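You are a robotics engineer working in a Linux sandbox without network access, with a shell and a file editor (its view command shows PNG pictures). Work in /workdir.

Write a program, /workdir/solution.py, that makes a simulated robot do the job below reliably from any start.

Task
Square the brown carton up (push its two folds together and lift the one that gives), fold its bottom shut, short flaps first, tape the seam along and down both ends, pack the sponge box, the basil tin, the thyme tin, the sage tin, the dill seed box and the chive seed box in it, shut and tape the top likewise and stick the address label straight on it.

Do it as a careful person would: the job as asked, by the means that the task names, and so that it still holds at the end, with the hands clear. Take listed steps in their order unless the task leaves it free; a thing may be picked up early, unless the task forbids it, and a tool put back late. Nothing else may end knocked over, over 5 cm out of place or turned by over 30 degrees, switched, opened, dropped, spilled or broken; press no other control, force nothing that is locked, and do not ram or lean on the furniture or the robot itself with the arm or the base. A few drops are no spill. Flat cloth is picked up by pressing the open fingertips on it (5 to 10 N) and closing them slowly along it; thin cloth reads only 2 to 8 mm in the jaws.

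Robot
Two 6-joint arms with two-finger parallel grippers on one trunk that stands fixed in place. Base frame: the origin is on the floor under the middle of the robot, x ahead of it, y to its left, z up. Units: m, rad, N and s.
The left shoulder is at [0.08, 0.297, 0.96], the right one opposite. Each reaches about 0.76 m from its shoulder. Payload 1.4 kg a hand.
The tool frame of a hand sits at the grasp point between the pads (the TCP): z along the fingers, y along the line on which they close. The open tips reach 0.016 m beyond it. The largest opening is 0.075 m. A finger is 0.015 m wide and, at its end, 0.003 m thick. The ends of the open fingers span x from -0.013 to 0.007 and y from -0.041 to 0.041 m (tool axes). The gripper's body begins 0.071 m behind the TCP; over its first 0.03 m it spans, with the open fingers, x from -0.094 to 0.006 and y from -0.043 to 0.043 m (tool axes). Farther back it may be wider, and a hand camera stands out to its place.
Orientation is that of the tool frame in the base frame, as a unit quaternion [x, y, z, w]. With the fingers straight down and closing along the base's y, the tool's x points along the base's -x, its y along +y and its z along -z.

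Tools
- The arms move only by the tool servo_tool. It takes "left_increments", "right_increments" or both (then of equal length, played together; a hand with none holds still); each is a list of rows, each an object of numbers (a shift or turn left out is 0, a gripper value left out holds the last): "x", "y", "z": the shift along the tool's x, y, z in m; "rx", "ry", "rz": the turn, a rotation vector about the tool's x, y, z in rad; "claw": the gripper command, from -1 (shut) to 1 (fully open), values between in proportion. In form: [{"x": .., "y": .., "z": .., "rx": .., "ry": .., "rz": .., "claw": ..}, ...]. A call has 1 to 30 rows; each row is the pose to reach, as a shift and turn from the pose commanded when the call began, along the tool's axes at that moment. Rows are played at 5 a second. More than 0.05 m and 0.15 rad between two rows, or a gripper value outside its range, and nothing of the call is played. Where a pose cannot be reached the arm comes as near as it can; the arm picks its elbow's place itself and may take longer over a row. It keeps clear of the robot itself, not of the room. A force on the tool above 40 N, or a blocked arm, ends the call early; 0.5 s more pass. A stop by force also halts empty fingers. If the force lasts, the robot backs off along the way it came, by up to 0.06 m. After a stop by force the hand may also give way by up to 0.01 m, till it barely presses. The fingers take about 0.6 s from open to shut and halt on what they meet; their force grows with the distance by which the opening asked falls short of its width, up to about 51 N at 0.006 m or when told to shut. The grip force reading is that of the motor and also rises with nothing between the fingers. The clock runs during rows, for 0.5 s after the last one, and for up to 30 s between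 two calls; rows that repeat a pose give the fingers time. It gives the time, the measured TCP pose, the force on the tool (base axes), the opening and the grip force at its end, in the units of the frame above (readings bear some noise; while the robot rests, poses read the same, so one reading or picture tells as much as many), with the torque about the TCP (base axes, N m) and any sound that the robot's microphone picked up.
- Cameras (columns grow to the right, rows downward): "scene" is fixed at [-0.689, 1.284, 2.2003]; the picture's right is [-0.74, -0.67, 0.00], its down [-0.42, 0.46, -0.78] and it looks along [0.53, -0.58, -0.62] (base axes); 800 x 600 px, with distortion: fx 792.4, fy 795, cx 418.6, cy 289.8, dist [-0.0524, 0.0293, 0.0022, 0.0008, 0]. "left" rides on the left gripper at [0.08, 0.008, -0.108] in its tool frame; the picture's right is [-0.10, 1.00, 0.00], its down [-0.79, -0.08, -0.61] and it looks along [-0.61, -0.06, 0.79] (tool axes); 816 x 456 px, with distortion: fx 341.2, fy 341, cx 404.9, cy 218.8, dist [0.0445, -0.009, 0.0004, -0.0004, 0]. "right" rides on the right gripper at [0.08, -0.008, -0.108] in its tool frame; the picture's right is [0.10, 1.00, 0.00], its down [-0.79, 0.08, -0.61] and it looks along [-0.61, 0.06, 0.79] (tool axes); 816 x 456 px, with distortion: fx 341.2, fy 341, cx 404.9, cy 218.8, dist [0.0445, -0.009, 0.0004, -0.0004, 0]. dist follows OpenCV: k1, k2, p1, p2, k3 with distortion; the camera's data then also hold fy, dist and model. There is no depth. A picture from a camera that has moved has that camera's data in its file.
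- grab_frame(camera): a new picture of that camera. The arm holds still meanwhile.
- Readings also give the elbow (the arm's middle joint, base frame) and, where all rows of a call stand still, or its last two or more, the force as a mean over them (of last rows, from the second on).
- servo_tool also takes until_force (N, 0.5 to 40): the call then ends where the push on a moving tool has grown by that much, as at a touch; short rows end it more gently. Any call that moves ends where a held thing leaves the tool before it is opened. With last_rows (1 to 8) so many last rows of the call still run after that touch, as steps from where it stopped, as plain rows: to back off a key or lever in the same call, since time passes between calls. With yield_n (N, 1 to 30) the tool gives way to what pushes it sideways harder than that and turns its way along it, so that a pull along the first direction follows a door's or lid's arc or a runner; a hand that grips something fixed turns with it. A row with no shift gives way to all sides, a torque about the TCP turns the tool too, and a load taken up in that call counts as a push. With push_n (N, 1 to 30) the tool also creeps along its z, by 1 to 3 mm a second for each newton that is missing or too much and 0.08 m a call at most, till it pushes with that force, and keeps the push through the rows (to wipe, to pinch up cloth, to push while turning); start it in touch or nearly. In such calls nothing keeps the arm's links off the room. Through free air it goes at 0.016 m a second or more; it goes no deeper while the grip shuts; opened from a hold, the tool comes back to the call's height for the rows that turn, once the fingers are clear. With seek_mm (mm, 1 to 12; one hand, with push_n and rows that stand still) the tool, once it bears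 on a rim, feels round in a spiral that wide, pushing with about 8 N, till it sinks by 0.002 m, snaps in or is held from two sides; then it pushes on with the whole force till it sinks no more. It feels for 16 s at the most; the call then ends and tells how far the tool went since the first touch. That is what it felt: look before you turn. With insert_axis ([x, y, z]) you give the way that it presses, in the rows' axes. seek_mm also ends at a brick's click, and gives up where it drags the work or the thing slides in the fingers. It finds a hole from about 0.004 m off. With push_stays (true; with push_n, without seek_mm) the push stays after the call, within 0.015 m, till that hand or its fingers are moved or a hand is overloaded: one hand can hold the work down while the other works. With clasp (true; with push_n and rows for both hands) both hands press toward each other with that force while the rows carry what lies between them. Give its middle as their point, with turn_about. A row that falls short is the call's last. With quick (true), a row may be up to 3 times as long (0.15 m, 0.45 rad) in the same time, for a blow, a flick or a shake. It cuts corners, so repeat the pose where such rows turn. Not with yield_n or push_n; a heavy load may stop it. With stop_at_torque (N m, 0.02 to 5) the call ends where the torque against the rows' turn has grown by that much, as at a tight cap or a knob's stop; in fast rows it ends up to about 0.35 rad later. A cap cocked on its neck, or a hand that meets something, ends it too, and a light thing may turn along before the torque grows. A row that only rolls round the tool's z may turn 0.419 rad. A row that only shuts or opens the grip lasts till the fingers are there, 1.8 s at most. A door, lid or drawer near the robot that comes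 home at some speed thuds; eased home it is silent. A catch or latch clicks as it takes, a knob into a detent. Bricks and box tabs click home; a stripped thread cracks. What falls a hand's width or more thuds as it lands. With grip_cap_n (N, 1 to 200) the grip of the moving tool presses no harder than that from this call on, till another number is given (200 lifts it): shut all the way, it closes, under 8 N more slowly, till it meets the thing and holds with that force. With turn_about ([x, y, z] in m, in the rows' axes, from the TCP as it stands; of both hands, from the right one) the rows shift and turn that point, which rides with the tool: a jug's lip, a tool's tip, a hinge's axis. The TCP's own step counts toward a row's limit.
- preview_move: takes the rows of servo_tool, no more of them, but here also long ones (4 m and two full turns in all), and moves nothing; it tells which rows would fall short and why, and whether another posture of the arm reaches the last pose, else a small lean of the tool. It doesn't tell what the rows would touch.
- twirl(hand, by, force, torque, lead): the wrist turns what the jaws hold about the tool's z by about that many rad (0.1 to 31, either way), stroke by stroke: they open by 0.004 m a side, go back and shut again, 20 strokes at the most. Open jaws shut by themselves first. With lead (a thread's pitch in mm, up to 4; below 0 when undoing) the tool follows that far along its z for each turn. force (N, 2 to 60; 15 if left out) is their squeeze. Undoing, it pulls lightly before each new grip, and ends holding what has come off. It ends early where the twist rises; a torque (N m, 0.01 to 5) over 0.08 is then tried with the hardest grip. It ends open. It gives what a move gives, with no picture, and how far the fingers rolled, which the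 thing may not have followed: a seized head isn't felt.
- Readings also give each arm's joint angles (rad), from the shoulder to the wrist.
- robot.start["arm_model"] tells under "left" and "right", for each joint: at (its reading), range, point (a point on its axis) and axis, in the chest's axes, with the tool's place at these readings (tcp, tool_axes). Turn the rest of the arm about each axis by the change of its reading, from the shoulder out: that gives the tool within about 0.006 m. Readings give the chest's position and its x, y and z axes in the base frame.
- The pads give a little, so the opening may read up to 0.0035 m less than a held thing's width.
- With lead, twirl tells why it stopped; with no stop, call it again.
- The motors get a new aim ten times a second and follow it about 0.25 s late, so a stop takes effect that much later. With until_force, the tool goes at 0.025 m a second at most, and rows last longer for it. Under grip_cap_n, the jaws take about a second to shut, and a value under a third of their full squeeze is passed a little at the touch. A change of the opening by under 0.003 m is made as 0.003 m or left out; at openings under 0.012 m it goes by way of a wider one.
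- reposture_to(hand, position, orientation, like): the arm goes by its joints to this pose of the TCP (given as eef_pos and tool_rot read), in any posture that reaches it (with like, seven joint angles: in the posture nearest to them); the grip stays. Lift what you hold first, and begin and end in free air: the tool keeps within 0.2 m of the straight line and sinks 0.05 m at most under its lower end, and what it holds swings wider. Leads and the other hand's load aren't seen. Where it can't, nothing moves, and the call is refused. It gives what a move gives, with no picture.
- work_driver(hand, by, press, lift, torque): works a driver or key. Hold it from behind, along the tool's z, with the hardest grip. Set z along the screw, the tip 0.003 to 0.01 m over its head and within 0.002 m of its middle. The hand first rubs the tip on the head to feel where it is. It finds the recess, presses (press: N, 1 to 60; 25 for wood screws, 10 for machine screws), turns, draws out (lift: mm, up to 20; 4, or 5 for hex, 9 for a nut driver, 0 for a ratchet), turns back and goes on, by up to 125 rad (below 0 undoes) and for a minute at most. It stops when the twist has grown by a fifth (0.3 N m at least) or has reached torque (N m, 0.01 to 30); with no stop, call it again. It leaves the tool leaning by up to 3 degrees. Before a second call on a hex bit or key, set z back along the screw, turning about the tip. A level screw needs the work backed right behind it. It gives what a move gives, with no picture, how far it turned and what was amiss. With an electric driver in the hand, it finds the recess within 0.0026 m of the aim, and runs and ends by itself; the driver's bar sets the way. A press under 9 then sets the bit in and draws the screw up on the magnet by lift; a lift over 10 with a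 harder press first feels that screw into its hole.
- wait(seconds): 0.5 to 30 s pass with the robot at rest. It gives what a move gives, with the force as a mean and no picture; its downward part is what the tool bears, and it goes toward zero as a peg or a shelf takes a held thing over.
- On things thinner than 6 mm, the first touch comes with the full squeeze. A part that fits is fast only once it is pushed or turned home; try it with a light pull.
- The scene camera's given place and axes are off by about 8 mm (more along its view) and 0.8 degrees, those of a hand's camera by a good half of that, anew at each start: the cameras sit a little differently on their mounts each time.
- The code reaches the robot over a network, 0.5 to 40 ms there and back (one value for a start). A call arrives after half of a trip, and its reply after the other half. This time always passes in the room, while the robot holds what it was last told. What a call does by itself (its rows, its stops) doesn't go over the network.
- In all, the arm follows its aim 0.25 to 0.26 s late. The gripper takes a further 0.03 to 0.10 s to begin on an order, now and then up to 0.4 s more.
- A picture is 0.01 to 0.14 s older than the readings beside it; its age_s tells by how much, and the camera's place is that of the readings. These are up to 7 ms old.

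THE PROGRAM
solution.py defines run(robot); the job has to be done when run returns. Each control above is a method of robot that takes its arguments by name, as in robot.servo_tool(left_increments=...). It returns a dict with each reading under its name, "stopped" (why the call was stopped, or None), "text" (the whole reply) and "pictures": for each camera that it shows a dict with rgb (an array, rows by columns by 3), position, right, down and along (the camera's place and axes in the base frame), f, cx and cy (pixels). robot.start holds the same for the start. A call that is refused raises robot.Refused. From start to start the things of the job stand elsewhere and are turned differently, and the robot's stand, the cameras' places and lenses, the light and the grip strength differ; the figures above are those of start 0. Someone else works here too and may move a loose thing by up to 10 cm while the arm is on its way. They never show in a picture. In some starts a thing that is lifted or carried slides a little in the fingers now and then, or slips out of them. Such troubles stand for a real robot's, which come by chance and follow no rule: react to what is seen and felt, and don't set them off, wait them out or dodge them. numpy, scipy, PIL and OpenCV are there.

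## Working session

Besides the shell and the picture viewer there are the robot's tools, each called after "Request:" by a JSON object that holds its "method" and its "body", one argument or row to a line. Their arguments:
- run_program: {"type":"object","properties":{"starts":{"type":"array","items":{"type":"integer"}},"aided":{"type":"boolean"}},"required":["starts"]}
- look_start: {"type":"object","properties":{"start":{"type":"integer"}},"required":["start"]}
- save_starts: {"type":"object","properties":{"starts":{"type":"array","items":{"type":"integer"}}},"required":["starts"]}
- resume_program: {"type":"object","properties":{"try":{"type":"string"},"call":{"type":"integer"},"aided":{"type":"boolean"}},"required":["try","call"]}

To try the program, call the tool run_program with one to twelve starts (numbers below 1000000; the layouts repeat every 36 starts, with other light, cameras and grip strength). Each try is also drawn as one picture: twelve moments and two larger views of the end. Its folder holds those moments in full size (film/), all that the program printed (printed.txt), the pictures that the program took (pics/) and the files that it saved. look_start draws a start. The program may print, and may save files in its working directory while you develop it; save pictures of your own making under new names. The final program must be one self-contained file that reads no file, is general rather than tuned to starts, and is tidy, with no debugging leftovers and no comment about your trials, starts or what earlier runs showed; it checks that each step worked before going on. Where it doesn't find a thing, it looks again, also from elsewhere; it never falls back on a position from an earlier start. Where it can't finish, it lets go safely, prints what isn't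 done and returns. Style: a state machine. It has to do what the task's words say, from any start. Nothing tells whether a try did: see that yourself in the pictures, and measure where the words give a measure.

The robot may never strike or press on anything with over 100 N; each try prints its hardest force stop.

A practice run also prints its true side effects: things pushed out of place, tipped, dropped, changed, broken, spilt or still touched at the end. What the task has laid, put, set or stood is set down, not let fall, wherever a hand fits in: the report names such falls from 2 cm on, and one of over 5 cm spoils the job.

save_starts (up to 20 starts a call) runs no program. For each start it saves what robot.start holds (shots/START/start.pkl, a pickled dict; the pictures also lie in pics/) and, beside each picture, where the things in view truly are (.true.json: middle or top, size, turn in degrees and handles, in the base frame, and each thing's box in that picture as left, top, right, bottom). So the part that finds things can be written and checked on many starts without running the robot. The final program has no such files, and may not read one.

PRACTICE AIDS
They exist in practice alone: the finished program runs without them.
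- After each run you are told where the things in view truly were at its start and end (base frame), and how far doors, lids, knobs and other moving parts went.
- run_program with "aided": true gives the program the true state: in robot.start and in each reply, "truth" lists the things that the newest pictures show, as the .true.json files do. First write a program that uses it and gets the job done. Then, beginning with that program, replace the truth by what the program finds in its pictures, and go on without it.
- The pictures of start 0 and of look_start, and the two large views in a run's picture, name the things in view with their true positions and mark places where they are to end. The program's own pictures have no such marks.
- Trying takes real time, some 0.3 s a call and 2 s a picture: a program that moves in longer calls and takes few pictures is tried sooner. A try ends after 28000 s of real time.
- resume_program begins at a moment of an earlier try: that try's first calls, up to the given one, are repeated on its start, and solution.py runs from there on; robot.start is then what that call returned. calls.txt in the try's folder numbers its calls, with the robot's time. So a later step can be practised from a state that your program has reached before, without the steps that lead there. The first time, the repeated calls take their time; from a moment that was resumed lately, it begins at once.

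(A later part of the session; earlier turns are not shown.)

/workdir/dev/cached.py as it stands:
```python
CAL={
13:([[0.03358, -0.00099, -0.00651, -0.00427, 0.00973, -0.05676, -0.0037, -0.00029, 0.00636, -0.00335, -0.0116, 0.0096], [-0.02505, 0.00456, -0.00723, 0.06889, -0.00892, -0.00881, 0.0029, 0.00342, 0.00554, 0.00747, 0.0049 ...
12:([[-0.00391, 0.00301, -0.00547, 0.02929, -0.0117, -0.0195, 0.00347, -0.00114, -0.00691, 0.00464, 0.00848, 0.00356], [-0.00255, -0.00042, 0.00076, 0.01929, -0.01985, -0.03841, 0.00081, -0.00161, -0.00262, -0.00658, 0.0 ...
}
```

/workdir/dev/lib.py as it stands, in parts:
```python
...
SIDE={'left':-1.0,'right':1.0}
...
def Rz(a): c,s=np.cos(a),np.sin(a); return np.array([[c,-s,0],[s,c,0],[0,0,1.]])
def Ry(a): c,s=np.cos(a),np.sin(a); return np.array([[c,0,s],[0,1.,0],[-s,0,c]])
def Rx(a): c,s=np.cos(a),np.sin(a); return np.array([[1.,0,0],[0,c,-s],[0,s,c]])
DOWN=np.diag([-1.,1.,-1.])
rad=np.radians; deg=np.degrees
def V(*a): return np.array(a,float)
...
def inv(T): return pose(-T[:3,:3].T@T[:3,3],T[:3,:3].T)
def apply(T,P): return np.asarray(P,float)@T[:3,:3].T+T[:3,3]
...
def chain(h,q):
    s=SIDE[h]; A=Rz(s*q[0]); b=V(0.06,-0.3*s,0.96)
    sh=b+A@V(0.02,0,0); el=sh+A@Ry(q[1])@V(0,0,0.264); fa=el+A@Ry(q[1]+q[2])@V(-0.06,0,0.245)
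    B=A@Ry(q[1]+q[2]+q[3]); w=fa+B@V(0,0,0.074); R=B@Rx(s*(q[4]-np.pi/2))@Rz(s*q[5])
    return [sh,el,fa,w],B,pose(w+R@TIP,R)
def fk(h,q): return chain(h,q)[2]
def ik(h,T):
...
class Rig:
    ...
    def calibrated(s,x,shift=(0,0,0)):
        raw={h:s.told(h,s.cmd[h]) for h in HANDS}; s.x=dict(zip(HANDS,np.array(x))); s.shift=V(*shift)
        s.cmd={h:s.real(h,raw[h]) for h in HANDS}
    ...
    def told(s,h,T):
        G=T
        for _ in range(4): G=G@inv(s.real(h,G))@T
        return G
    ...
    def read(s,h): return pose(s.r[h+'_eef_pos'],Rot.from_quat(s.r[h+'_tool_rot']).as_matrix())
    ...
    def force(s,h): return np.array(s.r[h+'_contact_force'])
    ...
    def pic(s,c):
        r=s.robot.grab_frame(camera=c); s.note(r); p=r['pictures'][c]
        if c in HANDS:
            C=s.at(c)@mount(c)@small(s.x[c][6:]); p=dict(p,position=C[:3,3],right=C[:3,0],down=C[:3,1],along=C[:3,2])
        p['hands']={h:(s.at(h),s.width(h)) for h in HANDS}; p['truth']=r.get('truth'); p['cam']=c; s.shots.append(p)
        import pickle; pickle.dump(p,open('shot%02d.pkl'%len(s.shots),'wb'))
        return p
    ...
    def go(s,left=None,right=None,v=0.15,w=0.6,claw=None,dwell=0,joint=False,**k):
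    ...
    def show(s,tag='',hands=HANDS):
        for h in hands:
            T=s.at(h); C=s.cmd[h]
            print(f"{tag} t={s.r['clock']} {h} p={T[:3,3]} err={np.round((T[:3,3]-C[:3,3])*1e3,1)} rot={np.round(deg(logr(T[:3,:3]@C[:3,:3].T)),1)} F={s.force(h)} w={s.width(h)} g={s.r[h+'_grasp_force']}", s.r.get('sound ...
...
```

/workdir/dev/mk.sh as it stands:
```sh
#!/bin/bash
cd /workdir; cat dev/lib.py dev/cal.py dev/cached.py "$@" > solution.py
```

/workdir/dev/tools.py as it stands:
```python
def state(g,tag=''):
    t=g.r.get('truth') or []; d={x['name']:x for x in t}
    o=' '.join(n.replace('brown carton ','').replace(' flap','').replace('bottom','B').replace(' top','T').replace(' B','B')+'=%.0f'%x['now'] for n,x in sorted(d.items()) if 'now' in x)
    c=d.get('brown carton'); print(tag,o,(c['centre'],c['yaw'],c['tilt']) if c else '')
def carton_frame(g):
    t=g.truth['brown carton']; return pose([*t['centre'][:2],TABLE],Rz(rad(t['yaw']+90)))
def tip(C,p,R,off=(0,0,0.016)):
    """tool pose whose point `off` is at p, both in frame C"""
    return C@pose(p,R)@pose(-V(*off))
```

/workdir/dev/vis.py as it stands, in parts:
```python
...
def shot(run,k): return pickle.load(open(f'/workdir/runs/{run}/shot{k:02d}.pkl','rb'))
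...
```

```bash
cd /workdir; head -9 runs/006_start13/printed.txt; cat > dev/sm.py <<'EOF'
import sys; sys.path.insert(0,'/workdir/dev')
from vis import *
import glob,argparse
from PIL import ImageDraw
a=argparse.ArgumentParser(); a.add_argument('run'); a.add_argument('ks',nargs='*',type=int); a.add_argument('-c',type=int,default=2); a.add_argument('-s',type=float,default=1.0); a.add_argument('-g',type=float,default=0.7); a.add_argument('-crop',type=int,nargs=4)
a=a.parse_args()
run=sorted(glob.glob(f'/workdir/runs/{a.run}*'))[-1].split('/')[-1]
ks=a.ks or sorted(int(f.split('shot')[-1][:-4]) for f in glob.glob(f'/workdir/runs/{run}/shot*.pkl'))
ims=[]
for k in ks:
    p=shot(run,k); im=Image.fromarray((255*(p['rgb']/255.)**a.g).astype('uint8'))
    if p['cam']!='scene':
        if p['down'][2]>0: im=im.rotate(180)
    elif a.crop: im=im.crop(a.crop); im=im.resize((int(im.width*456/im.height),456),Image.BICUBIC)
    else: im=im.resize((608,456),Image.LANCZOS)
    im=im.resize((int(im.width*a.s),int(im.height*a.s)),Image.LANCZOS); ImageDraw.Draw(im).text((3,3),f"{k} {p['cam']} {p.get('tag','')}",fill=(255,255,0)); ims.append(im)
w=max(i.width for i in ims); h=max(i.height for i in ims); W=Image.new('RGB',(w*a.c,h*((len(ims)+a.c-1)//a.c)))
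for i,im in enumerate(ims): W.paste(im,((i%a.c)*w,(i//a.c)*h))
W.save('/tmp/m.png')
EOF
python3 dev/sm.py 006 1 2 -s 0.8
```

```text
down t=4.6 left p=[0.3524 0.1919 0.7576] err=[ 1.5 -0.9 -0.7] rot=[-0.2  0.2 -0.3] F=[-1.6  0.5  1.1] w=0.0 g=38.7 
down t=4.6 right p=[ 0.4211 -0.2016  0.7594] err=[ 0.7 -0.5  1.1] rot=[ 0.3  0.1 -0.3] F=[0.2 1.4 2.6] w=0.0 g=38.2 
 backB=0 back wall=178 frontB=0 leftB=0 leftT=0 left wall=2 ([0.397, 0.074, 0.742], -80.0, 0)
push t=6.3 left p=[0.3525 0.1812 0.7575] err=[-0.7  1.2 -0.8] rot=[ 0.2  0.1 -0.2] F=[-3.9  2.   3.1] w=0.0 g=38.4 
push t=6.3 right p=[ 0.4175 -0.1891  0.7585] err=[ 0.  -4.8  0.3] rot=[-1.6 -0.1 -0.1] F=[-3.8 -3.6  4.1] w=0.0 g=38.1 
 back wall=178 leftB=0 leftT=0 left wall=2 rightB=-0 right wall=2 ([0.397, 0.073, 0.742], -80.0, 0)
20 t=8.3 left p=[0.3524 0.1811 0.7574] err=[-0.8  1.1 -0.9] rot=[ 0.2  0.1 -0.2] F=[-3.3  1.6  1.4] w=0.0 g=38.1 
20 t=8.3 right p=[ 0.4163 -0.1759  0.8024] err=[ 0.4 -0.4 -1.2] rot=[-0.5  0.  -0.1] F=[ 0.4 -0.1 -3. ] w=0.0 g=38.4 
 back wall=178 frontB=0 leftB=0 leftT=0 left wall=2 rightB=-0 right wall=2 ([0.397, 0.073, 0.742], -80.0, 0)
```

View /tmp/m.png

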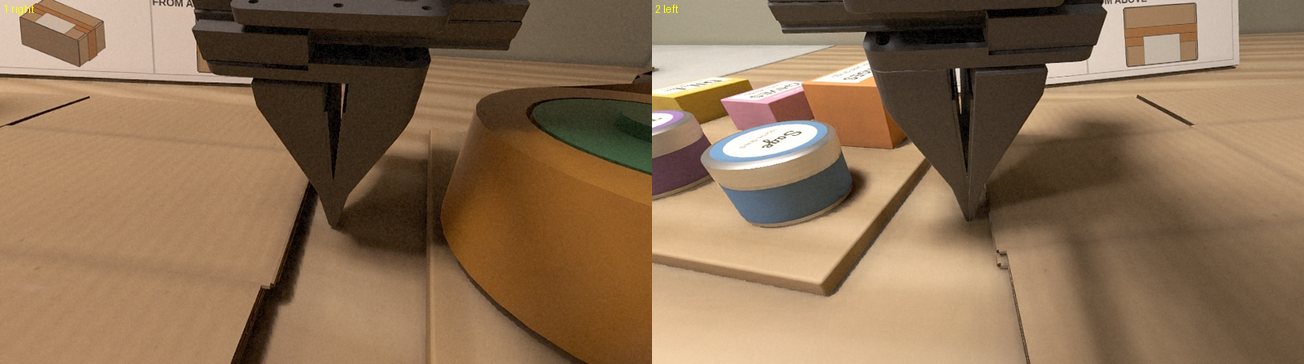

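```bash
cd /workdir; cat > dev/e4.py <<'EOF'
def run(robot):
    g=Rig(robot); g.calibrated(*CAL[13]); C=carton_frame(g)
    RL=Ry(-0.3)@DOWN
    L=lambda y,z,t=0:tip(C,(-0.02,y,z),Rx(-t)@RL); R=lambda y,z,t=0.25:tip(C,(-0.02,y,z),Rx(t)@RL,(0,-0.0375,0.016))
    g.go(left=L(0.125,0.1),right=R(-0.272,0.1),joint=True,claw={'left':-1,'right':1})
    g.go(left=L(0.125,0.003),right=R(-0.272,0.002),v=0.08); g.show('down'); state(g)
    g.go(left=L(0.107,0.003),right=R(-0.250,0.002),v=0.02); g.show('push'); state(g); g.pic('right')
    def arc(a,e=0.0): a=rad(a); return R(-0.11-(0.152-e)*np.cos(a),0.15*np.sin(a)-0.005)
    g.go(right=[arc(5,0.012),arc(10,0.01),arc(20,0.006)],v=0.04); g.show('20'); state(g)
    g.go(right=[arc(a,0.004) for a in (30,40,50)],v=0.06); g.show('50'); state(g); g.pic('scene')
    g.go(right=[arc(a) for a in (40,30)],v=0.06); g.show('30'); state(g)
    g.go(right=[arc(a) for a in (20,15)],v=0.06); g.show('15'); state(g)
    g.go(right=[arc(a) for a in (20,30,40,50)],left=[L(0.11,0.003,t) for t in (0,0.2,0.4,0.7)],v=0.06); g.show('50'); state(g)
    g.go(right=[arc(a) for a in (60,70,80,90)],v=0.06); g.show('90'); state(g); g.pic('scene')
    for b in (80,70,60,50,40): g.go(right=arc(b),v=0.06); g.show(str(b),['right']); state(g)
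    g.pic('scene')
EOF
dev/mk.sh dev/tools.py dev/e4.py
```

```text
(no output)
```

Request:
{"method": "run_program", "body": {
  "starts": [13],
  "aided": true
}}

```text
start 13: the program ran to its end; ended at 26 s after 18 calls; force stops 0; side effects: carton is still touched; picture: runs/007_start13/film.png
truly, at the start (base frame, m): brown carton middle [0.397, 0.074, 0.742], turned -80.0 degrees; sponge box middle [0.458, 0.271, 0.77], turned 175.0 degrees; brown carton inside top [0.353, 0.067, 0.818], turned -80.0 degrees; basil tin middle [0.385, 0.453, 0.765], turned 164.0 degrees; thyme tin middle [0.373, 0.366, 0.765], turned 172.0 degrees; sage tin middle [0.361, 0.279, 0.765], turned -180.0 degrees; dill seed box middle [0.482, 0.442, 0.761], turned 169.0 degrees; chive seed box middle [0.471, 0.36, 0.761], turned 172.0 degrees; address label middle [0.402, -0.449, 0.824], turned -90.0 degrees; brown carton front bottom flap middle [0.309, 0.059, 0.742], turned to 0.0 degrees (shut 90.0, open 0.0); brown carton left bottom flap middle [0.307, 0.094, 0.748], turned to 0.0 degrees (shut 90.0, open 0.0); brown carton back bottom flap middle [0.334, -0.089, 0.751], turned to 0.0 degrees (shut 90.0, open 0.0); goods board middle [0.423, 0.359, 0.744], turned 172.0 degrees; brown carton left wall middle [0.391, 0.109, 0.748], turned to 2.0 degrees (shut 90.0, open 0.0); brown carton back wall middle [0.422, -0.074, 0.751], turned to 178.0 degrees (shut 90.0, open 0.0); brown carton left top flap middle [0.474, 0.123, 0.748], turned to 0.0 degrees (shut 90.0, open 0.0)
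truly, at the end (base frame, m): brown carton middle [0.396, 0.069, 0.742], turned -79.0 degrees; sponge box middle [0.458, 0.271, 0.77], turned 175.0 degrees; brown carton inside top [0.352, 0.061, 0.818], turned -79.0 degrees; basil tin middle [0.385, 0.453, 0.765], turned 164.0 degrees; thyme tin middle [0.373, 0.366, 0.765], turned 172.0 degrees; sage tin middle [0.361, 0.279, 0.765], turned -180.0 degrees; dill seed box middle [0.482, 0.442, 0.761], turned 169.0 degrees; chive seed box middle [0.471, 0.36, 0.761], turned 172.0 degrees; address label middle [0.402, -0.449, 0.824], turned -90.0 degrees; brown carton left wall middle [0.389, 0.103, 0.748], turned to 2.0 degrees (shut 90.0, open 0.0); brown carton left bottom flap middle [0.306, 0.088, 0.748], turned to 0.0 degrees (shut 90.0, open 0.0); brown carton back wall middle [0.423, -0.078, 0.751], turned to 178.0 degrees (shut 90.0, open 0.0); brown carton left top flap middle [0.473, 0.119, 0.748], turned to 0.0 degrees (shut 90.0, open 0.0); brown carton back bottom flap middle [0.336, -0.095, 0.751], turned to 0.1 degrees (shut 90.0, open 0.0); brown carton front bottom flap middle [0.308, 0.053, 0.742], turned to 0.0 degrees (shut 90.0, open 0.0); brown carton back top flap middle [0.511, -0.062, 0.751], turned to 0.1 degrees (shut 90.0, open 0.0)
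truly, parts that move: brown carton front bottom flap turns from 90 (shut) to 0 (open) degrees: 0 at the start, 0 to 0 on the way, 0 at the end; brown carton left bottom flap turns from 90 (shut) to 0 (open) degrees: 0 at the start, 0 to 0 on the way, 0 at the end; brown carton back bottom flap turns from 90 (shut) to 0 (open) degrees: 0 at the start, 0 to 0.1 on the way, 0.1 at the end; brown carton left wall turns from 90 (shut) to 0 (open) degrees: 2 at the start, 2 to 2 on the way, 2 at the end; brown carton back wall turns from 90 (shut) to 0 (open) degrees: 178 at the start, 178 to 178 on the way, 178 at the end; brown carton left top flap turns from 90 (shut) to 0 (open) degrees: 0 at the start, 0 to 0 on the way, 0 at the end; brown carton back top flap turns from 90 (shut) to 0 (open) degrees: 0 at the start, 0 to 0.1 on the way, 0.1 at the end; brown carton front top flap turns from 90 (shut) to 0 (open) degrees: -0 at the start, -0 to -0 on the way, -0 at the end
B=0 leftB=0 leftT=0 left wall=2 ([0.392, 0.088, 0.773], -79.0, 17)
30 t=12.5 left p=[0.3488 0.184  0.7583] err=[-5.2  8.9  0. ] rot=[ 2.3  1.  -0.5] F=[-2.3  3.4  2.5] w=0.0 g=38.2 
30 t=12.5 right p=[ 0.4091 -0.139   0.8334] err=[ 0.2 -2.8 -0.7] rot=[-1.3 -0.1 -0.4] F=[-4.6 -1.8  1.3] w=0.075 g=0.0 
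 backB=0 backT=0 back wall=178 frontB=0 leftB=0 leftT=0 left wall=2 ([0.393, 0.079, 0.761], -80.0, 10)
15 t=14.0 left p=[0.351  0.1787 0.7584] err=[-3.   3.6  0.1] rot=[ 0.8  0.5 -0.4] F=[-1.6  2.3  1.7] w=0.0 g=38.1 
15 t=14.0 right p=[ 0.4109 -0.1518  0.798 ] err=[-0.7 -0.6  0.1] rot=[-0.3  0.1 -0.4] F=[1.3 0.2 1.4] w=0.075 g=0.0 
 backB=0 backT=0 back wall=178 frontB=-0 leftB=0 leftT=0 left wall=2 ([0.396, 0.071, 0.742], -80.0, 0)
50 t=16.9 left p=[0.3508 0.1877 0.7546] err=[-1.1 -0.1 -0.1] rot=[0.6 0.6 0.2] F=[-3.  -0.3  1.8] w=0.0 g=38.1 
50 t=16.9 right p=[ 0.4034 -0.1032  0.8726] err=[ 0.3 -0.4 -1.4] rot=[0.1 0.3 0.4] F=[ 0.4 -0.5 -2.6] w=0.075 g=0.0 
 backB=0 backT=0 back wall=178 frontB=0 leftB=0 leftT=0 left wall=2 ([0.396, 0.069, 0.742], -79.0, 0)
90 t=19.8 left p=[0.3513 0.1878 0.7547] err=[-0.6  0.1 -0. ] rot=[0.5 0.4 0.2] F=[-1.8  0.4  1.6] w=0.0 g=38.5 
90 t=19.8 right p=[ 0.3866 -0.0062  0.9097] err=[0.5 0.3 0.6] rot=[ 0.2 -0.2  0.2] F=[-4.6 -4.5 -1. ] w=0.075 g=0.0 
 back wall=178 frontB=0 frontT=-0 leftB=0 leftT=0 left wall=2 ([0.396, 0.069, 0.742], -79.0, 0)
80 t=21.0 right p=[ 0.3891 -0.0336  0.905 ] err=[-1.6 -1.1 -1.8] rot=[-0.3  0.3 -0.4] F=[3.1 3.9 0.6] w=0.075 g=0.1 
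 backB=0 back wall=178 frontB=0 frontT=-0 leftB=0 leftT=0 left wall=2 ([0.396, 0.069, 0.742], -79.0, 0)
70 t=22.2 right p=[ 0.3942 -0.0594  0.8997] err=[-0.9 -1.6 -0.3] rot=[ 0.   0.4 -0.4] F=[ 5.2  3.5 -0.2] w=0.075 g=0.0 
 backB=0 back wall=178 frontB=0 frontT=-0 leftB=0 leftT=0 left wall=2 ([0.396, 0.069, 0.742], -79.0, 0)
60 t=23.3 right p=[ 0.398  -0.0818  0.8887] err=[-1.3 -0.4 -0.3] rot=[-0.5  0.3 -0.2] F=[1.2 1.2 0.1] w=0.075 g=0.1 
 backB=0 back wall=178 frontB=0 frontT=-0 leftB=0 leftT=0 left wall=2 ([0.396, 0.069, 0.742], -79.0, 0)
50 t=24.5 right p=[ 0.4035 -0.102   0.8748] err=[0.4 0.8 0.8] rot=[-0.1  0.2 -0.2] F=[0.4 1.2 1. ] w=0.075 g=0.0 
 backB=0 backT=0 back wall=178 frontB=0 leftB=0 leftT=0 left wall=2 ([0.396, 0.069, 0.742], -79.0, 0)
40 t=25.6 right p=[ 0.4063 -0.1216  0.8572] err=[-0.  -0.4  1.7] rot=[-0.2 -0.  -0.3] F=[-1.3  0.1  2.4] w=0.075 g=0.1 
 backB=0 backT=0 back wall=178 frontB=0 leftB=0 leftT=0 left wall=2 ([0.396, 0.069, 0.742], -79.0, 0)
```

```bash
cd /workdir; head -10 runs/007_start13/printed.txt; cat > dev/e4.py <<'EOF'
def run(robot):
    g=Rig(robot); g.calibrated(*CAL[13]); C=carton_frame(g)
    RL=Ry(-0.3)@DOWN
    L=lambda y,z,t=0:tip(C,(-0.0,y,z),Rx(-t)@RL); R=lambda y,z,t=0.25:tip(C,(-0.0,y,z),Rx(t)@RL,(0,-0.0375,0.016))
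    g.go(left=L(0.125,0.1,0.2),right=R(-0.272,0.1),joint=True,claw={'left':-1,'right':1})
    g.go(left=L(0.125,0.002,0.2),right=R(-0.272,0.002),v=0.08); g.show('down'); state(g)
    for e in (0.01,0.02,0.03,0.04):
        g.go(left=L(0.115-e,0.001,0.2),right=R(-0.262+e,0.001),v=0.02,dwell=2); g.show('push'); state(g)
    g.pic('right'); g.pic('left')
    for z in (0.01,0.02,0.03):
        g.go(right=R(-0.262+e,z),v=0.02,dwell=2); g.show('lift'); state(g)
EOF
dev/mk.sh dev/tools.py dev/e4.py
```

```text
down t=4.4 left p=[0.3521 0.1915 0.7576] err=[ 1.2 -1.3 -0.7] rot=[-0.2  0.4 -0.3] F=[-3.   1.4  2.2] w=0.0 g=37.9 
down t=4.4 right p=[ 0.415  -0.1677  0.7674] err=[ 0.8 -1.6  1.4] rot=[-0.2  0.3 -0.3] F=[-2.6 -0.6  5.9] w=0.075 g=0.0 
 backB=0 backT=0 back wall=178 frontB=0 leftB=0 leftT=0 left wall=2 ([0.397, 0.074, 0.742], -80.0, 0)
push t=6.2 left p=[0.3531 0.1757 0.7587] err=[-1.   0.6  0.4] rot=[ 0.1  0.1 -0.4] F=[-3.3  2.4  2.3] w=0.0 g=38.0 
push t=6.2 right p=[ 0.413  -0.1598  0.7645] err=[  2.6 -15.4  -1.5] rot=[-4.1 -0.6 -0.1] F=[ 2.5 -5.4  9.5] w=0.075 g=0.4 
 backB=0 backT=0 back wall=178 frontB=0 leftB=0 leftT=0 left wall=2 ([0.398, 0.068, 0.742], -80.0, 0)
20 t=8.2 left p=[0.3519 0.1788 0.7585] err=[-2.1  3.8  0.2] rot=[ 0.9  0.3 -0.2] F=[-1.4  1.5  3. ] w=0.0 g=38.6 
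20 t=8.2 right p=[ 0.412  -0.1477  0.8077] err=[ 2.1 -6.  -2.7] rot=[-2.  -0.3 -0.1] F=[ 1.5 -1.3 -3.8] w=0.075 g=0.1 
 backB=0 backT=0 back wall=178 frontB=0 leftB=0 leftT=0 left wall=2 ([0.397, 0.072, 0.754], -80.0, 6)
50 t=10.7 left p=[0.347  0.1898 0.7583] err=[-7.  14.7  0.1] rot=[ 4.1  1.3 -0.1] F=[-1.2  3.5  3.2] w=0.0 g=38.0 
```

Request:
{"method": "run_program", "body": {
  "starts": [13],
  "aided": true
}}

```text
start 13: the program ran to its end; ended at 16 s after 11 calls; force stops 0; side effects: carton right is still touched; carton left is still touched; picture: runs/008_start13/film.png
truly, at the start (base frame, m): brown carton middle [0.397, 0.074, 0.742], turned -80.0 degrees; sponge box middle [0.458, 0.271, 0.77], turned 175.0 degrees; brown carton inside top [0.353, 0.067, 0.818], turned -80.0 degrees; basil tin middle [0.385, 0.453, 0.765], turned 164.0 degrees; thyme tin middle [0.373, 0.366, 0.765], turned 172.0 degrees; sage tin middle [0.361, 0.279, 0.765], turned -180.0 degrees; dill seed box middle [0.482, 0.442, 0.761], turned 169.0 degrees; chive seed box middle [0.471, 0.36, 0.761], turned 172.0 degrees; address label middle [0.402, -0.449, 0.824], turned -90.0 degrees; brown carton front bottom flap middle [0.309, 0.059, 0.742], turned to 0.0 degrees (shut 90.0, open 0.0); brown carton left bottom flap middle [0.307, 0.094, 0.748], turned to 0.0 degrees (shut 90.0, open 0.0); brown carton back bottom flap middle [0.334, -0.089, 0.751], turned to 0.0 degrees (shut 90.0, open 0.0); goods board middle [0.423, 0.359, 0.744], turned 172.0 degrees; brown carton left wall middle [0.391, 0.109, 0.748], turned to 2.0 degrees (shut 90.0, open 0.0); brown carton back wall middle [0.422, -0.074, 0.751], turned to 178.0 degrees (shut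 90.0, open 0.0); brown carton left top flap middle [0.474, 0.123, 0.748], turned to 0.0 degrees (shut 90.0, open 0.0)
truly, at the end (base frame, m): brown carton middle [0.393, 0.083, 0.749], turned -80.0 degrees; sponge box middle [0.458, 0.271, 0.77], turned 175.0 degrees; brown carton inside top [0.348, 0.08, 0.825], turned -80.0 degrees; basil tin middle [0.385, 0.453, 0.765], turned 164.0 degrees; thyme tin middle [0.373, 0.366, 0.765], turned 172.0 degrees; sage tin middle [0.361, 0.279, 0.765], turned -180.0 degrees; dill seed box middle [0.482, 0.442, 0.761], turned 169.0 degrees; chive seed box middle [0.471, 0.36, 0.761], turned 172.0 degrees; address label middle [0.402, -0.449, 0.824], turned -90.0 degrees; brown carton left wall middle [0.387, 0.118, 0.753], turned to 2.0 degrees (shut 90.0, open 0.0); brown carton back wall middle [0.419, -0.063, 0.767], turned to 178.0 degrees (shut 90.0, open 0.0); brown carton back top flap middle [0.506, -0.048, 0.767], turned to 0.0 degrees (shut 90.0, open 0.0); brown carton left top flap middle [0.471, 0.133, 0.753], turned to 0.0 degrees (shut 90.0, open 0.0); brown carton left bottom flap middle [0.303, 0.104, 0.753], turned to 0.0 degrees (shut 90.0, open 0.0); brown carton back bottom flap middle [0.331, -0.079, 0.767], turned to 0.0 degrees (shut 90.0, open 0.0); brown carton front top flap middle [0.481, 0.099, 0.749], turned to 0.0 degrees (shut 90.0, open 0.0)
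truly, parts that move: brown carton front bottom flap turns from 90 (shut) to 0 (open) degrees: 0 at the start, 0 to 0 on the way, 0 at the end; brown carton left bottom flap turns from 90 (shut) to 0 (open) degrees: 0 at the start, 0 to 0 on the way, 0 at the end; brown carton back bottom flap turns from 90 (shut) to 0 (open) degrees: 0 at the start, 0 to 0 on the way, 0 at the end; brown carton left wall turns from 90 (shut) to 0 (open) degrees: 2 at the start, 2 to 2 on the way, 2 at the end; brown carton back wall turns from 90 (shut) to 0 (open) degrees: 178 at the start, 178 to 178 on the way, 178 at the end; brown carton left top flap turns from 90 (shut) to 0 (open) degrees: 0 at the start, 0 to 0 on the way, 0 at the end; brown carton back top flap turns from 90 (shut) to 0 (open) degrees: 0 at the start, 0 to 0 on the way, 0 at the end; brown carton front top flap turns from 90 (shut) to 0 (open) degrees: 0 at the start, 0 to 0 on the way, 0 at the end
back wall=178 leftB=0 leftT=0 left wall=2 ([0.397, 0.074, 0.742], -80.0, 0)
push t=6.8 left p=[0.3714 0.1954 0.7562] err=[-2.2 15.8  0.2] rot=[ 4.5 -0.  -0.2] F=[-5.3  9.1 16.8] w=0.0 g=38.0 
push t=6.8 right p=[ 0.4332 -0.1576  0.7642] err=[  2.8 -14.7  -0.9] rot=[-4.2 -0.9 -0.4] F=[ 0.1 -5.6  9.3] w=0.075 g=0.3 
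 backB=0 backT=0 back wall=178 leftB=0 leftT=0 left wall=2 ([0.397, 0.074, 0.742], -80.0, 0)
push t=8.4 left p=[0.3714 0.194  0.756 ] err=[-3.9 24.3  0. ] rot=[ 6.4  0.4 -0.3] F=[-4.5 10.  19.1] w=0.0 g=38.4 
push t=8.4 right p=[ 0.4317 -0.1475  0.7639] err=[  3.  -14.4  -1.2] rot=[-4.5 -0.9 -0.5] F=[-1.4 -6.4  7. ] w=0.075 g=0.2 
 backB=0 backT=0 back wall=178 frontT=0 leftB=0 leftT=0 left wall=2 ([0.396, 0.077, 0.742], -80.0, 0)
push t=10.0 left p=[0.3713 0.1925 0.7557] err=[-5.8 32.6 -0.2] rot=[ 8.9  0.7 -0.4] F=[-5.8 13.4 23.2] w=0.0 g=38.6 
push t=10.0 right p=[ 0.4291 -0.1371  0.7645] err=[  2.1 -13.9  -0.5] rot=[-3.9 -1.  -0.3] F=[-0.7 -5.8  6.4] w=0.075 g=0.1 
 backB=0 backT=0 back wall=178 frontT=0 leftB=0 leftT=0 left wall=2 ([0.395, 0.08, 0.742], -80.0, 0)
push t=11.6 left p=[0.371  0.1906 0.7554] err=[-7.8 40.6 -0.6] rot=[11.4  0.7 -0.5] F=[-6.  15.8 25.7] w=0.0 g=38.1 
push t=11.6 right p=[ 0.4289 -0.1319  0.7641] err=[  3.7 -18.5  -1. ] rot=[-4.8 -1.2 -0.7] F=[ -2.7 -10.7   4.8] w=0.075 g=0.1 
 backB=0 backT=0 back wall=178 frontT=0 leftB=0 leftT=0 left wall=2 ([0.394, 0.083, 0.742], -80.0, 0)
lift t=13.2 left p=[0.371  0.1906 0.7554] err=[-7.8 40.6 -0.6] rot=[11.5  0.7 -0.4] F=[-5.5 15.5 26.3] w=0.0 g=38.3 
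lift t=13.2 right p=[ 0.4293 -0.1318  0.7688] err=[  4.1 -18.4  -5.3] rot=[-4.9 -1.  -0.6] F=[ 5.6 -6.7 -2.1] w=0.075 g=0.1 
 backB=0 backT=0 back wall=178 frontB=0 frontT=0 leftB=0 leftT=0 left wall=2 ([0.394, 0.083, 0.743], -80.0, 1)
lift t=14.8 left p=[0.3709 0.1906 0.7554] err=[-7.9 40.6 -0.6] rot=[11.5  0.7 -0.4] F=[-4.7 15.8 25.8] w=0.0 g=38.1 
lift t=14.8 right p=[ 0.4283 -0.1319  0.7782] err=[  3.  -18.5  -5.9] rot=[-5.  -1.  -0.5] F=[ 2.9 -5.4 -3. ] w=0.075 g=0.3 
 backB=0 backT=0 back wall=178 frontB=0 frontT=0 leftB=0 leftT=0 left wall=2 ([0.393, 0.083, 0.746], -80.0, 2)
lift t=16.4 left p=[0.371  0.1906 0.7554] err=[-7.8 40.6 -0.6] rot=[11.5  0.7 -0.4] F=[-5.2 14.9 26. ] w=0.0 g=38.7 
lift t=16.4 right p=[ 0.4284 -0.1319  0.789 ] err=[  3.1 -18.5  -5.1] rot=[-4.9 -1.  -0.5] F=[ 1.6 -5.2 -3.3] w=0.075 g=0.0 
 backB=0 backT=0 back wall=178 frontB=0 frontT=0 leftB=0 leftT=0 left wall=2 ([0.393, 0.083, 0.749], -80.0, 4)
```

```bash
cd /workdir; cat >> dev/lib.py <<'EOF'
def jacobian(h,q,point):
    (sh,el,fa,w),B,T=chain(h,q); s=SIDE[h]
    axes=[(V(0.06,-0.3*s,0),V(0,0,s)),(sh,B[:,1]),(el,B[:,1]),(fa,B[:,1]),(w,s*B[:,0]),(w,s*T[:3,2])]
    return np.array([np.r_[np.cross(a,point-o),a] for o,a in axes]).T
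EOF
cat > dev/e5.py <<'EOF'
def run(robot):
    g=Rig(robot); g.calibrated(*CAL[13]); h='right'; rng=np.random.default_rng(0); A=[];B=[]
    for R in (Ry(-0.6)@DOWN,Rx(0.5)@Ry(-0.3)@DOWN,Rz(0.8)@Rx(-0.4)@DOWN):
        T=lambda x,y,z:tip(np.eye(4),(0.42+x,-0.05+y,0.752+z),R)
        g.go(right=T(0,0,0.05),joint=True,claw=-1)
        for z in (0,-0.008,-0.016,-0.024,-0.016,-0.008,0.01):
            g.go(right=T(0,0,z),v=0.04,dwell=3)
            qc=ik(h,g.told(h,g.cmd[h]))[0]; qm=ik(h,g.read(h))[0]
            tau=jacobian(h,qm,g.read(h)[:3,3]).T@np.r_[g.force(h),g.r[h+'_wrist_torque']]
            A.append(qm-qc); B.append(tau)
        g.go(right=T(0,0,0.05))
    A=np.array(A);B=np.array(B)
    print(np.c_[deg(A),B].round(2)[::2]); print((A*B).sum(0)/(A*A).sum(0))
EOF
dev/mk.sh dev/tools.py dev/e5.py
```

```text
(no output)
```

Request:
{"method": "run_program", "body": {
  "starts": [13],
  "aided": true
}}

```text
start 13: the program ran to its end; ended at 43 s after 27 calls; force stops 0; side effects: none; picture: runs/009_start13/film.png
truly, at the start (base frame, m): brown carton middle [0.397, 0.074, 0.742], turned -80.0 degrees; sponge box middle [0.458, 0.271, 0.77], turned 175.0 degrees; brown carton inside top [0.353, 0.067, 0.818], turned -80.0 degrees; basil tin middle [0.385, 0.453, 0.765], turned 164.0 degrees; thyme tin middle [0.373, 0.366, 0.765], turned 172.0 degrees; sage tin middle [0.361, 0.279, 0.765], turned -180.0 degrees; dill seed box middle [0.482, 0.442, 0.761], turned 169.0 degrees; chive seed box middle [0.471, 0.36, 0.761], turned 172.0 degrees; address label middle [0.402, -0.449, 0.824], turned -90.0 degrees; brown carton front bottom flap middle [0.309, 0.059, 0.742], turned to 0.0 degrees (shut 90.0, open 0.0); brown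 carton left bottom flap middle [0.307, 0.094, 0.748], turned to 0.0 degrees (shut 90.0, open 0.0); brown carton back bottom flap middle [0.334, -0.089, 0.751], turned to 0.0 degrees (shut 90.0, open 0.0); goods board middle [0.423, 0.359, 0.744], turned 172.0 degrees; brown carton left wall middle [0.391, 0.109, 0.748], turned to 2.0 degrees (shut 90.0, open 0.0); brown carton back wall middle [0.422, -0.074, 0.751], turned to 178.0 degrees (shut 90.0, open 0.0); brown carton left top flap middle [0.474, 0.123, 0.748], turned to 0.0 degrees (shut 90.0, open 0.0)
truly, at the end (base frame, m): brown carton middle [0.423, 0.094, 0.742], turned -83.0 degrees; sponge box middle [0.459, 0.274, 0.77], turned 175.0 degrees; brown carton inside top [0.379, 0.088, 0.818], turned -83.0 degrees; basil tin middle [0.385, 0.455, 0.765], turned 165.0 degrees; thyme tin middle [0.374, 0.367, 0.765], turned 173.0 degrees; sage tin middle [0.362, 0.28, 0.765], turned -179.0 degrees; dill seed box middle [0.481, 0.444, 0.761], turned 170.0 degrees; chive seed box middle [0.47, 0.363, 0.761], turned 172.0 degrees; address label middle [0.402, -0.449, 0.824], turned -90.0 degrees; brown carton back wall middle [0.442, -0.055, 0.751], turned to 178.0 degrees (shut 90.0, open 0.0); brown carton back bottom flap middle [0.354, -0.066, 0.751], turned to 0.0 degrees (shut 90.0, open 0.0); brown carton back top flap middle [0.53, -0.044, 0.751], turned to 0.0 degrees (shut 90.0, open 0.0); brown carton front bottom flap middle [0.335, 0.082, 0.742], turned to 0.0 degrees (shut 90.0, open 0.0); brown carton left wall middle [0.419, 0.128, 0.748], turned to 2.0 degrees (shut 90.0, open 0.0); brown carton front top flap middle [0.511, 0.105, 0.742], turned to -0.0 degrees (shut 90.0, open 0.0);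 brown carton left bottom flap middle [0.334, 0.118, 0.748], turned to 0.0 degrees (shut 90.0, open 0.0)
truly, parts that move: brown carton front bottom flap turns from 90 (shut) to 0 (open) degrees: 0 at the start, 0 to 0 on the way, 0 at the end; brown carton left bottom flap turns from 90 (shut) to 0 (open) degrees: 0 at the start, 0 to 0 on the way, 0 at the end; brown carton back bottom flap turns from 90 (shut) to 0 (open) degrees: 0 at the start, 0 to 0 on the way, 0 at the end; brown carton left wall turns from 90 (shut) to 0 (open) degrees: 2 at the start, 2 to 2 on the way, 2 at the end; brown carton back wall turns from 90 (shut) to 0 (open) degrees: 178 at the start, 178 to 178 on the way, 178 at the end; brown carton left top flap turns from 90 (shut) to 0 (open) degrees: 0 at the start, 0 to 0 on the way, 0 at the end; brown carton back top flap turns from 90 (shut) to 0 (open) degrees: 0 at the start, 0 to 0 on the way, 0 at the end; brown carton front top flap turns from 90 (shut) to 0 (open) degrees: 0 at the start, 0 to 0 on the way, -0 at the end
[[ -0.16  -0.52  -0.3    1.03  -0.1    0.05   0.28  -3.56  -1.37  -0.12   0.16  -0.06]
 [  0.07  -1.58  -0.58   0.04   1.73  -0.55   1.73 -10.47  -3.72  -0.53   0.49  -0.27]
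 [  0.28  -1.09  -0.53  -2.75   3.14  -0.6    1.56  -8.55  -3.9   -1.11   0.46  -0.12]
 [  0.12   0.41  -0.24  -0.13   0.6    0.08   0.08   1.23   0.84   0.29  -0.06  -0.01]
 [ -0.21  -0.91  -0.03   0.08  -1.78   0.19  -0.92  -4.85  -1.28   0.04  -0.74   0.17]
 [ -0.37  -1.52  -0.59  -1.02  -5.13   1.48  -3.05 -10.07  -3.86  -0.89  -1.18   0.49]
 [ -0.01  -0.16  -0.4   -2.48  -2.62   1.33  -0.31  -1.27  -2.29  -1.14   0.03   0.19]
 [ -0.06  -0.53   0.47  -0.19  -0.38   0.01  -0.21  -0.45   0.32   0.57   0.04  -0.04]
 [  0.4   -1.58   0.21   1.71   1.29  -0.1    2.15  -7.34  -2.8    1.09   0.49  -0.1 ]
 [  0.54  -0.99  -0.71   2.52   1.86  -0.19   3.13  -7.    -2.93   0.8    0.25  -0.09]
 [  0.06   0.29   0.13  -0.32   0.57  -0.26   0.25   0.54   0.08  -0.21  -0.11   0.04]]
[346.6601 352.1049 241.5315  18.4312  10.834   14.38  ]
```

```bash
cd /workdir; cat >> dev/lib.py <<'EOF'
STIFF=V(350,350,300,15,13,14)
def loaded(h,T,F,point=(0,0,0.012)):
    q=ik(h,T)[0]; return fk(h,q+jacobian(h,q,apply(T,point))[:3].T@F/STIFF)@inv(fk(h,q))@T
EOF
cat > dev/e4.py <<'EOF'
def run(robot):
    g=Rig(robot); g.calibrated(*CAL[13]); C=carton_frame(g); Y=C[:3,1]
    RL=Ry(-0.3)@DOWN
    L=lambda y,z,f=0,t=0.0:loaded('left',tip(C,(0.0,y,z),Rx(-t)@RL),-Y*f)
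    R=lambda y,z,f=0,t=0.25:loaded('right',tip(C,(0.0,y,z),Rx(t)@RL,(0,-0.0375,0.016)),Y*f,(0,-0.0375,0.012))
    g.go(left=L(0.125,0.1),right=R(-0.272,0.1),joint=True,claw={'left':-1,'right':1})
    g.go(left=L(0.125,0.002),right=R(-0.272,0.004),v=0.08); g.show('down'); state(g)
    g.go(left=L(0.115,0.002,5),right=R(-0.262,0.004,5),v=0.03); g.show('down'); state(g)
    for f in (8,12,16,20,24):
        g.go(left=L(0.115,0.002,f),right=R(-0.262,0.025,f),v=0.03,dwell=2); g.show('push%d'%f); state(g)
        if g.truth['brown carton left wall']['now']>8: break
    g.pic('right'); g.pic('left')
EOF
dev/mk.sh dev/tools.py dev/e4.py
```

```text
(no output)
```

Request:
{"method": "run_program", "body": {
  "starts": [13],
  "aided": true
}}

```text
start 13: the program ran to its end; ended at 15 s after 10 calls; force stops 0; side effects: carton right is still touched; carton left is still touched; picture: runs/010_start13/film.png
truly, at the start (base frame, m): brown carton middle [0.397, 0.074, 0.742], turned -80.0 degrees; sponge box middle [0.458, 0.271, 0.77], turned 175.0 degrees; brown carton inside top [0.353, 0.067, 0.818], turned -80.0 degrees; basil tin middle [0.385, 0.453, 0.765], turned 164.0 degrees; thyme tin middle [0.373, 0.366, 0.765], turned 172.0 degrees; sage tin middle [0.361, 0.279, 0.765], turned -180.0 degrees; dill seed box middle [0.482, 0.442, 0.761], turned 169.0 degrees; chive seed box middle [0.471, 0.36, 0.761], turned 172.0 degrees; address label middle [0.402, -0.449, 0.824], turned -90.0 degrees; brown carton front bottom flap middle [0.309, 0.059, 0.742], turned to 0.0 degrees (shut 90.0, open 0.0); brown carton left bottom flap middle [0.307, 0.094, 0.748], turned to 0.0 degrees (shut 90.0, open 0.0); brown carton back bottom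 flap middle [0.334, -0.089, 0.751], turned to 0.0 degrees (shut 90.0, open 0.0); goods board middle [0.423, 0.359, 0.744], turned 172.0 degrees; brown carton left wall middle [0.391, 0.109, 0.748], turned to 2.0 degrees (shut 90.0, open 0.0); brown carton back wall middle [0.422, -0.074, 0.751], turned to 178.0 degrees (shut 90.0, open 0.0); brown carton left top flap middle [0.474, 0.123, 0.748], turned to 0.0 degrees (shut 90.0, open 0.0)
truly, at the end (base frame, m): brown carton middle [0.398, 0.071, 0.749], turned -79.0 degrees; sponge box middle [0.458, 0.271, 0.77], turned 175.0 degrees; brown carton inside top [0.353, 0.067, 0.826], turned -79.0 degrees; basil tin middle [0.385, 0.453, 0.765], turned 164.0 degrees; thyme tin middle [0.373, 0.366, 0.765], turned 172.0 degrees; sage tin middle [0.361, 0.279, 0.765], turned -180.0 degrees; dill seed box middle [0.482, 0.442, 0.761], turned 169.0 degrees; chive seed box middle [0.471, 0.36, 0.761], turned 172.0 degrees; address label middle [0.402, -0.449, 0.824], turned -90.0 degrees; brown carton right wall middle [0.433, -0.111, 0.763], turned to 2.0 degrees (shut 90.0, open 0.0); brown carton left wall middle [0.391, 0.106, 0.753], turned to 2.0 degrees (shut 90.0, open 0.0); brown carton back wall middle [0.426, -0.076, 0.767], turned to 178.0 degrees (shut 90.0, open 0.0); brown carton right top flap middle [0.516, -0.094, 0.762], turned to -0.0 degrees (shut 90.0, open 0.0); brown carton right bottom flap middle [0.349, -0.127, 0.763], turned to -0.0 degrees (shut 90.0, open 0.0); brown carton back top flap middle [0.513, -0.059, 0.767], turned to 0.0 degrees (shut 90.0, open 0.0); brown carton left top flap middle [0.474, 0.122, 0.753], turned to 0.0 degrees (shut 90.0, open 0.0)
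truly, parts that move: brown carton front bottom flap turns from 90 (shut) to 0 (open) degrees: 0 at the start, 0 to 0 on the way, 0 at the end; brown carton left bottom flap turns from 90 (shut) to 0 (open) degrees: 0 at the start, 0 to 0 on the way, 0 at the end; brown carton back bottom flap turns from 90 (shut) to 0 (open) degrees: 0 at the start, 0 to 0 on the way, 0 at the end; brown carton left wall turns from 90 (shut) to 0 (open) degrees: 2 at the start, 2 to 2 on the way, 2 at the end; brown carton back wall turns from 90 (shut) to 0 (open) degrees: 178 at the start, 178 to 178 on the way, 178 at the end; brown carton left top flap turns from 90 (shut) to 0 (open) degrees: 0 at the start, 0 to 0 on the way, 0 at the end; brown carton back top flap turns from 90 (shut) to 0 (open) degrees: 0 at the start, 0 to 0 on the way, 0 at the end; brown carton front top flap turns from 90 (shut) to 0 (open) degrees: 0 at the start, 0 to 0 on the way, 0 at the end
down t=4.6 left p=[0.3726 0.1957 0.7568] err=[ 2.  -0.6 -0.5] rot=[-0.2  0.1 -0.2] F=[-3.4  1.2  3.9] w=0.0 g=37.9 
down t=4.6 right p=[ 0.4348 -0.164   0.7692] err=[ 0.9 -1.4  1.1] rot=[-0.2  0.1 -0.5] F=[-1.1 -0.2  2.4] w=0.075 g=0.0 
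 backB=0 backT=0 back wall=178 leftB=0 leftT=0 left wall=2 ([0.397, 0.074, 0.742], -80.0, 0)
down t=6.2 left p=[0.375  0.1815 0.7579] err=[-5.1 10.8 -2.1] rot=[ 2.8  0.7 -0.3] F=[-2.7  4.6  4.5] w=0.0 g=38.0 
down t=6.2 right p=[ 0.431  -0.1483  0.7696] err=[ 1.6 -9.3 -2.3] rot=[-2.8 -0.6 -0.1] F=[-2.6 -5.3  3.7] w=0.075 g=0.4 
 backB=0 backT=0 back wall=178 frontT=0 leftB=0 leftT=0 left wall=2 ([0.397, 0.072, 0.742], -80.0, 0)
push8 t=8.2 left p=[0.3747 0.1817 0.7586] err=[-9.8 20.4 -3.6] rot=[5.1 2.1 0.2] F=[ 1.1  3.5 -0.8] w=0.0 g=38.0 
push8 t=8.2 right p=[ 0.4322 -0.1463  0.7903] err=[  4.8 -15.2  -5.3] rot=[-4.8 -1.4 -0.8] F=[ 1.7 -4.6 -3. ] w=0.075 g=0.1 
 backB=0 backT=0 back wall=178 frontT=0 leftB=0 leftT=0 left wall=2 ([0.397, 0.072, 0.748], -80.0, 3)
push12 t=9.7 left p=[0.3746 0.1803 0.7587] err=[-15.5  31.5  -7.2] rot=[8.3 3.  0.5] F=[1.5 7.3 0.1] w=0.0 g=38.4 
push12 t=9.7 right p=[ 0.4321 -0.1451  0.7919] err=[  7.4 -24.5  -7.8] rot=[-7.3 -2.1 -1.3] F=[ 4.8 -7.6 -1.5] w=0.075 g=0.2 
 backB=0 backT=0 back wall=178 frontT=0 leftB=0 leftT=0 left wall=2 ([0.397, 0.072, 0.748], -80.0, 3)
push16 t=11.3 left p=[0.3744 0.1783 0.759 ] err=[-20.9  41.9 -11.3] rot=[11.4  4.1  0.5] F=[0.2 9.1 0. ] w=0.0 g=38.3 
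push16 t=11.3 right p=[ 0.4353 -0.1439  0.7942] err=[ 13.5 -33.4 -10. ] rot=[-10.   -3.4  -1.9] F=[  0.1 -12.6   1.3] w=0.075 g=0.1 
 backB=0 backT=0 back wall=178 frontT=0 leftB=0 leftT=0 left wall=2 ([0.398, 0.071, 0.749], -79.0, 4)
push20 t=12.9 left p=[0.3743 0.177  0.7591] err=[-25.9  52.9 -16.3] rot=[14.6  5.1  0.9] F=[-6.2 15.7  1. ] w=0.0 g=37.7 
push20 t=12.9 right p=[ 0.4349 -0.1429  0.7931] err=[ 16.4 -42.3 -16.1] rot=[-12.9  -4.4  -2.6] F=[  1.8 -15.3  -0.1] w=0.0752 g=0.1 
 backB=0 backT=0 back wall=178 frontT=0 leftB=0 leftT=0 left wall=2 ([0.398, 0.071, 0.748], -79.0, 3)
push24 t=14.4 left p=[0.374  0.1755 0.7597] err=[-30.7  63.3 -21.4] rot=[17.8  6.3  1.4] F=[-2.6 18.4 -0.6] w=0.0 g=37.5 
push24 t=14.4 right p=[ 0.4358 -0.1415  0.7936] err=[ 20.7 -50.2 -21. ] rot=[-15.7  -5.6  -3.3] F=[  4.  -18.4  -0.4] w=0.0752 g=0.1 
 backB=0 backT=0 back wall=178 frontT=0 leftB=0 leftT=0 left wall=2 ([0.398, 0.071, 0.749], -79.0, 3)
```

```bash
cd /workdir; sed -i 's/^STIFF=.*/STIFF=V(350,350,300,11,10.5,11)/' dev/lib.py; cat > dev/e4.py <<'EOF'
def run(robot):
    g=Rig(robot); g.calibrated(*CAL[13]); C=carton_frame(g); Y=C[:3,1]
    RL=Ry(-0.3)@DOWN
    R=lambda y,z,f=0,t=0.0:loaded('right',tip(C,(0.0,y,z),Rx(t)@RL),Y*f)
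    L=lambda y,z,f=0,t=0.22:loaded('left',tip(C,(0.0,y,z),Rx(-t)@RL,(0,0.0375,0.016)),-Y*f,(0,0.0375,0.012))
    g.go(left=L(0.122,0.1),right=R(-0.275,0.1),joint=True,claw={'left':1,'right':-1})
    g.go(left=L(0.122,0.002),right=R(-0.275,0.003),v=0.08); g.show('down'); state(g)
    g.go(left=L(0.11,0.002,4),right=R(-0.263,0.003,4),v=0.03); g.show('down'); state(g)
    for f in (4,6,9,12,16):
        g.go(left=L(0.11,0.025,f),right=R(-0.263,0.003,f),v=0.03,dwell=2); g.show('push%d'%f); state(g)
        if g.truth['brown carton left wall']['now']>4: break
    g.pic('right'); g.pic('left')
    for a in (15,25,35):
        g.go(left=L(-0.11+0.22*np.cos(rad(a)),0.22*np.sin(rad(a))-0.003,3),right=R(-0.263,0.003,3),v=0.04,dwell=2); g.show('arc%d'%a); state(g)
    g.go(left=L(0.13,0.12,0),right=R(-0.28,0.003,0),v=0.02,dwell=2); state(g); g.pic('scene')
EOF
dev/mk.sh dev/tools.py dev/e4.py
```

```text
(no output)
```

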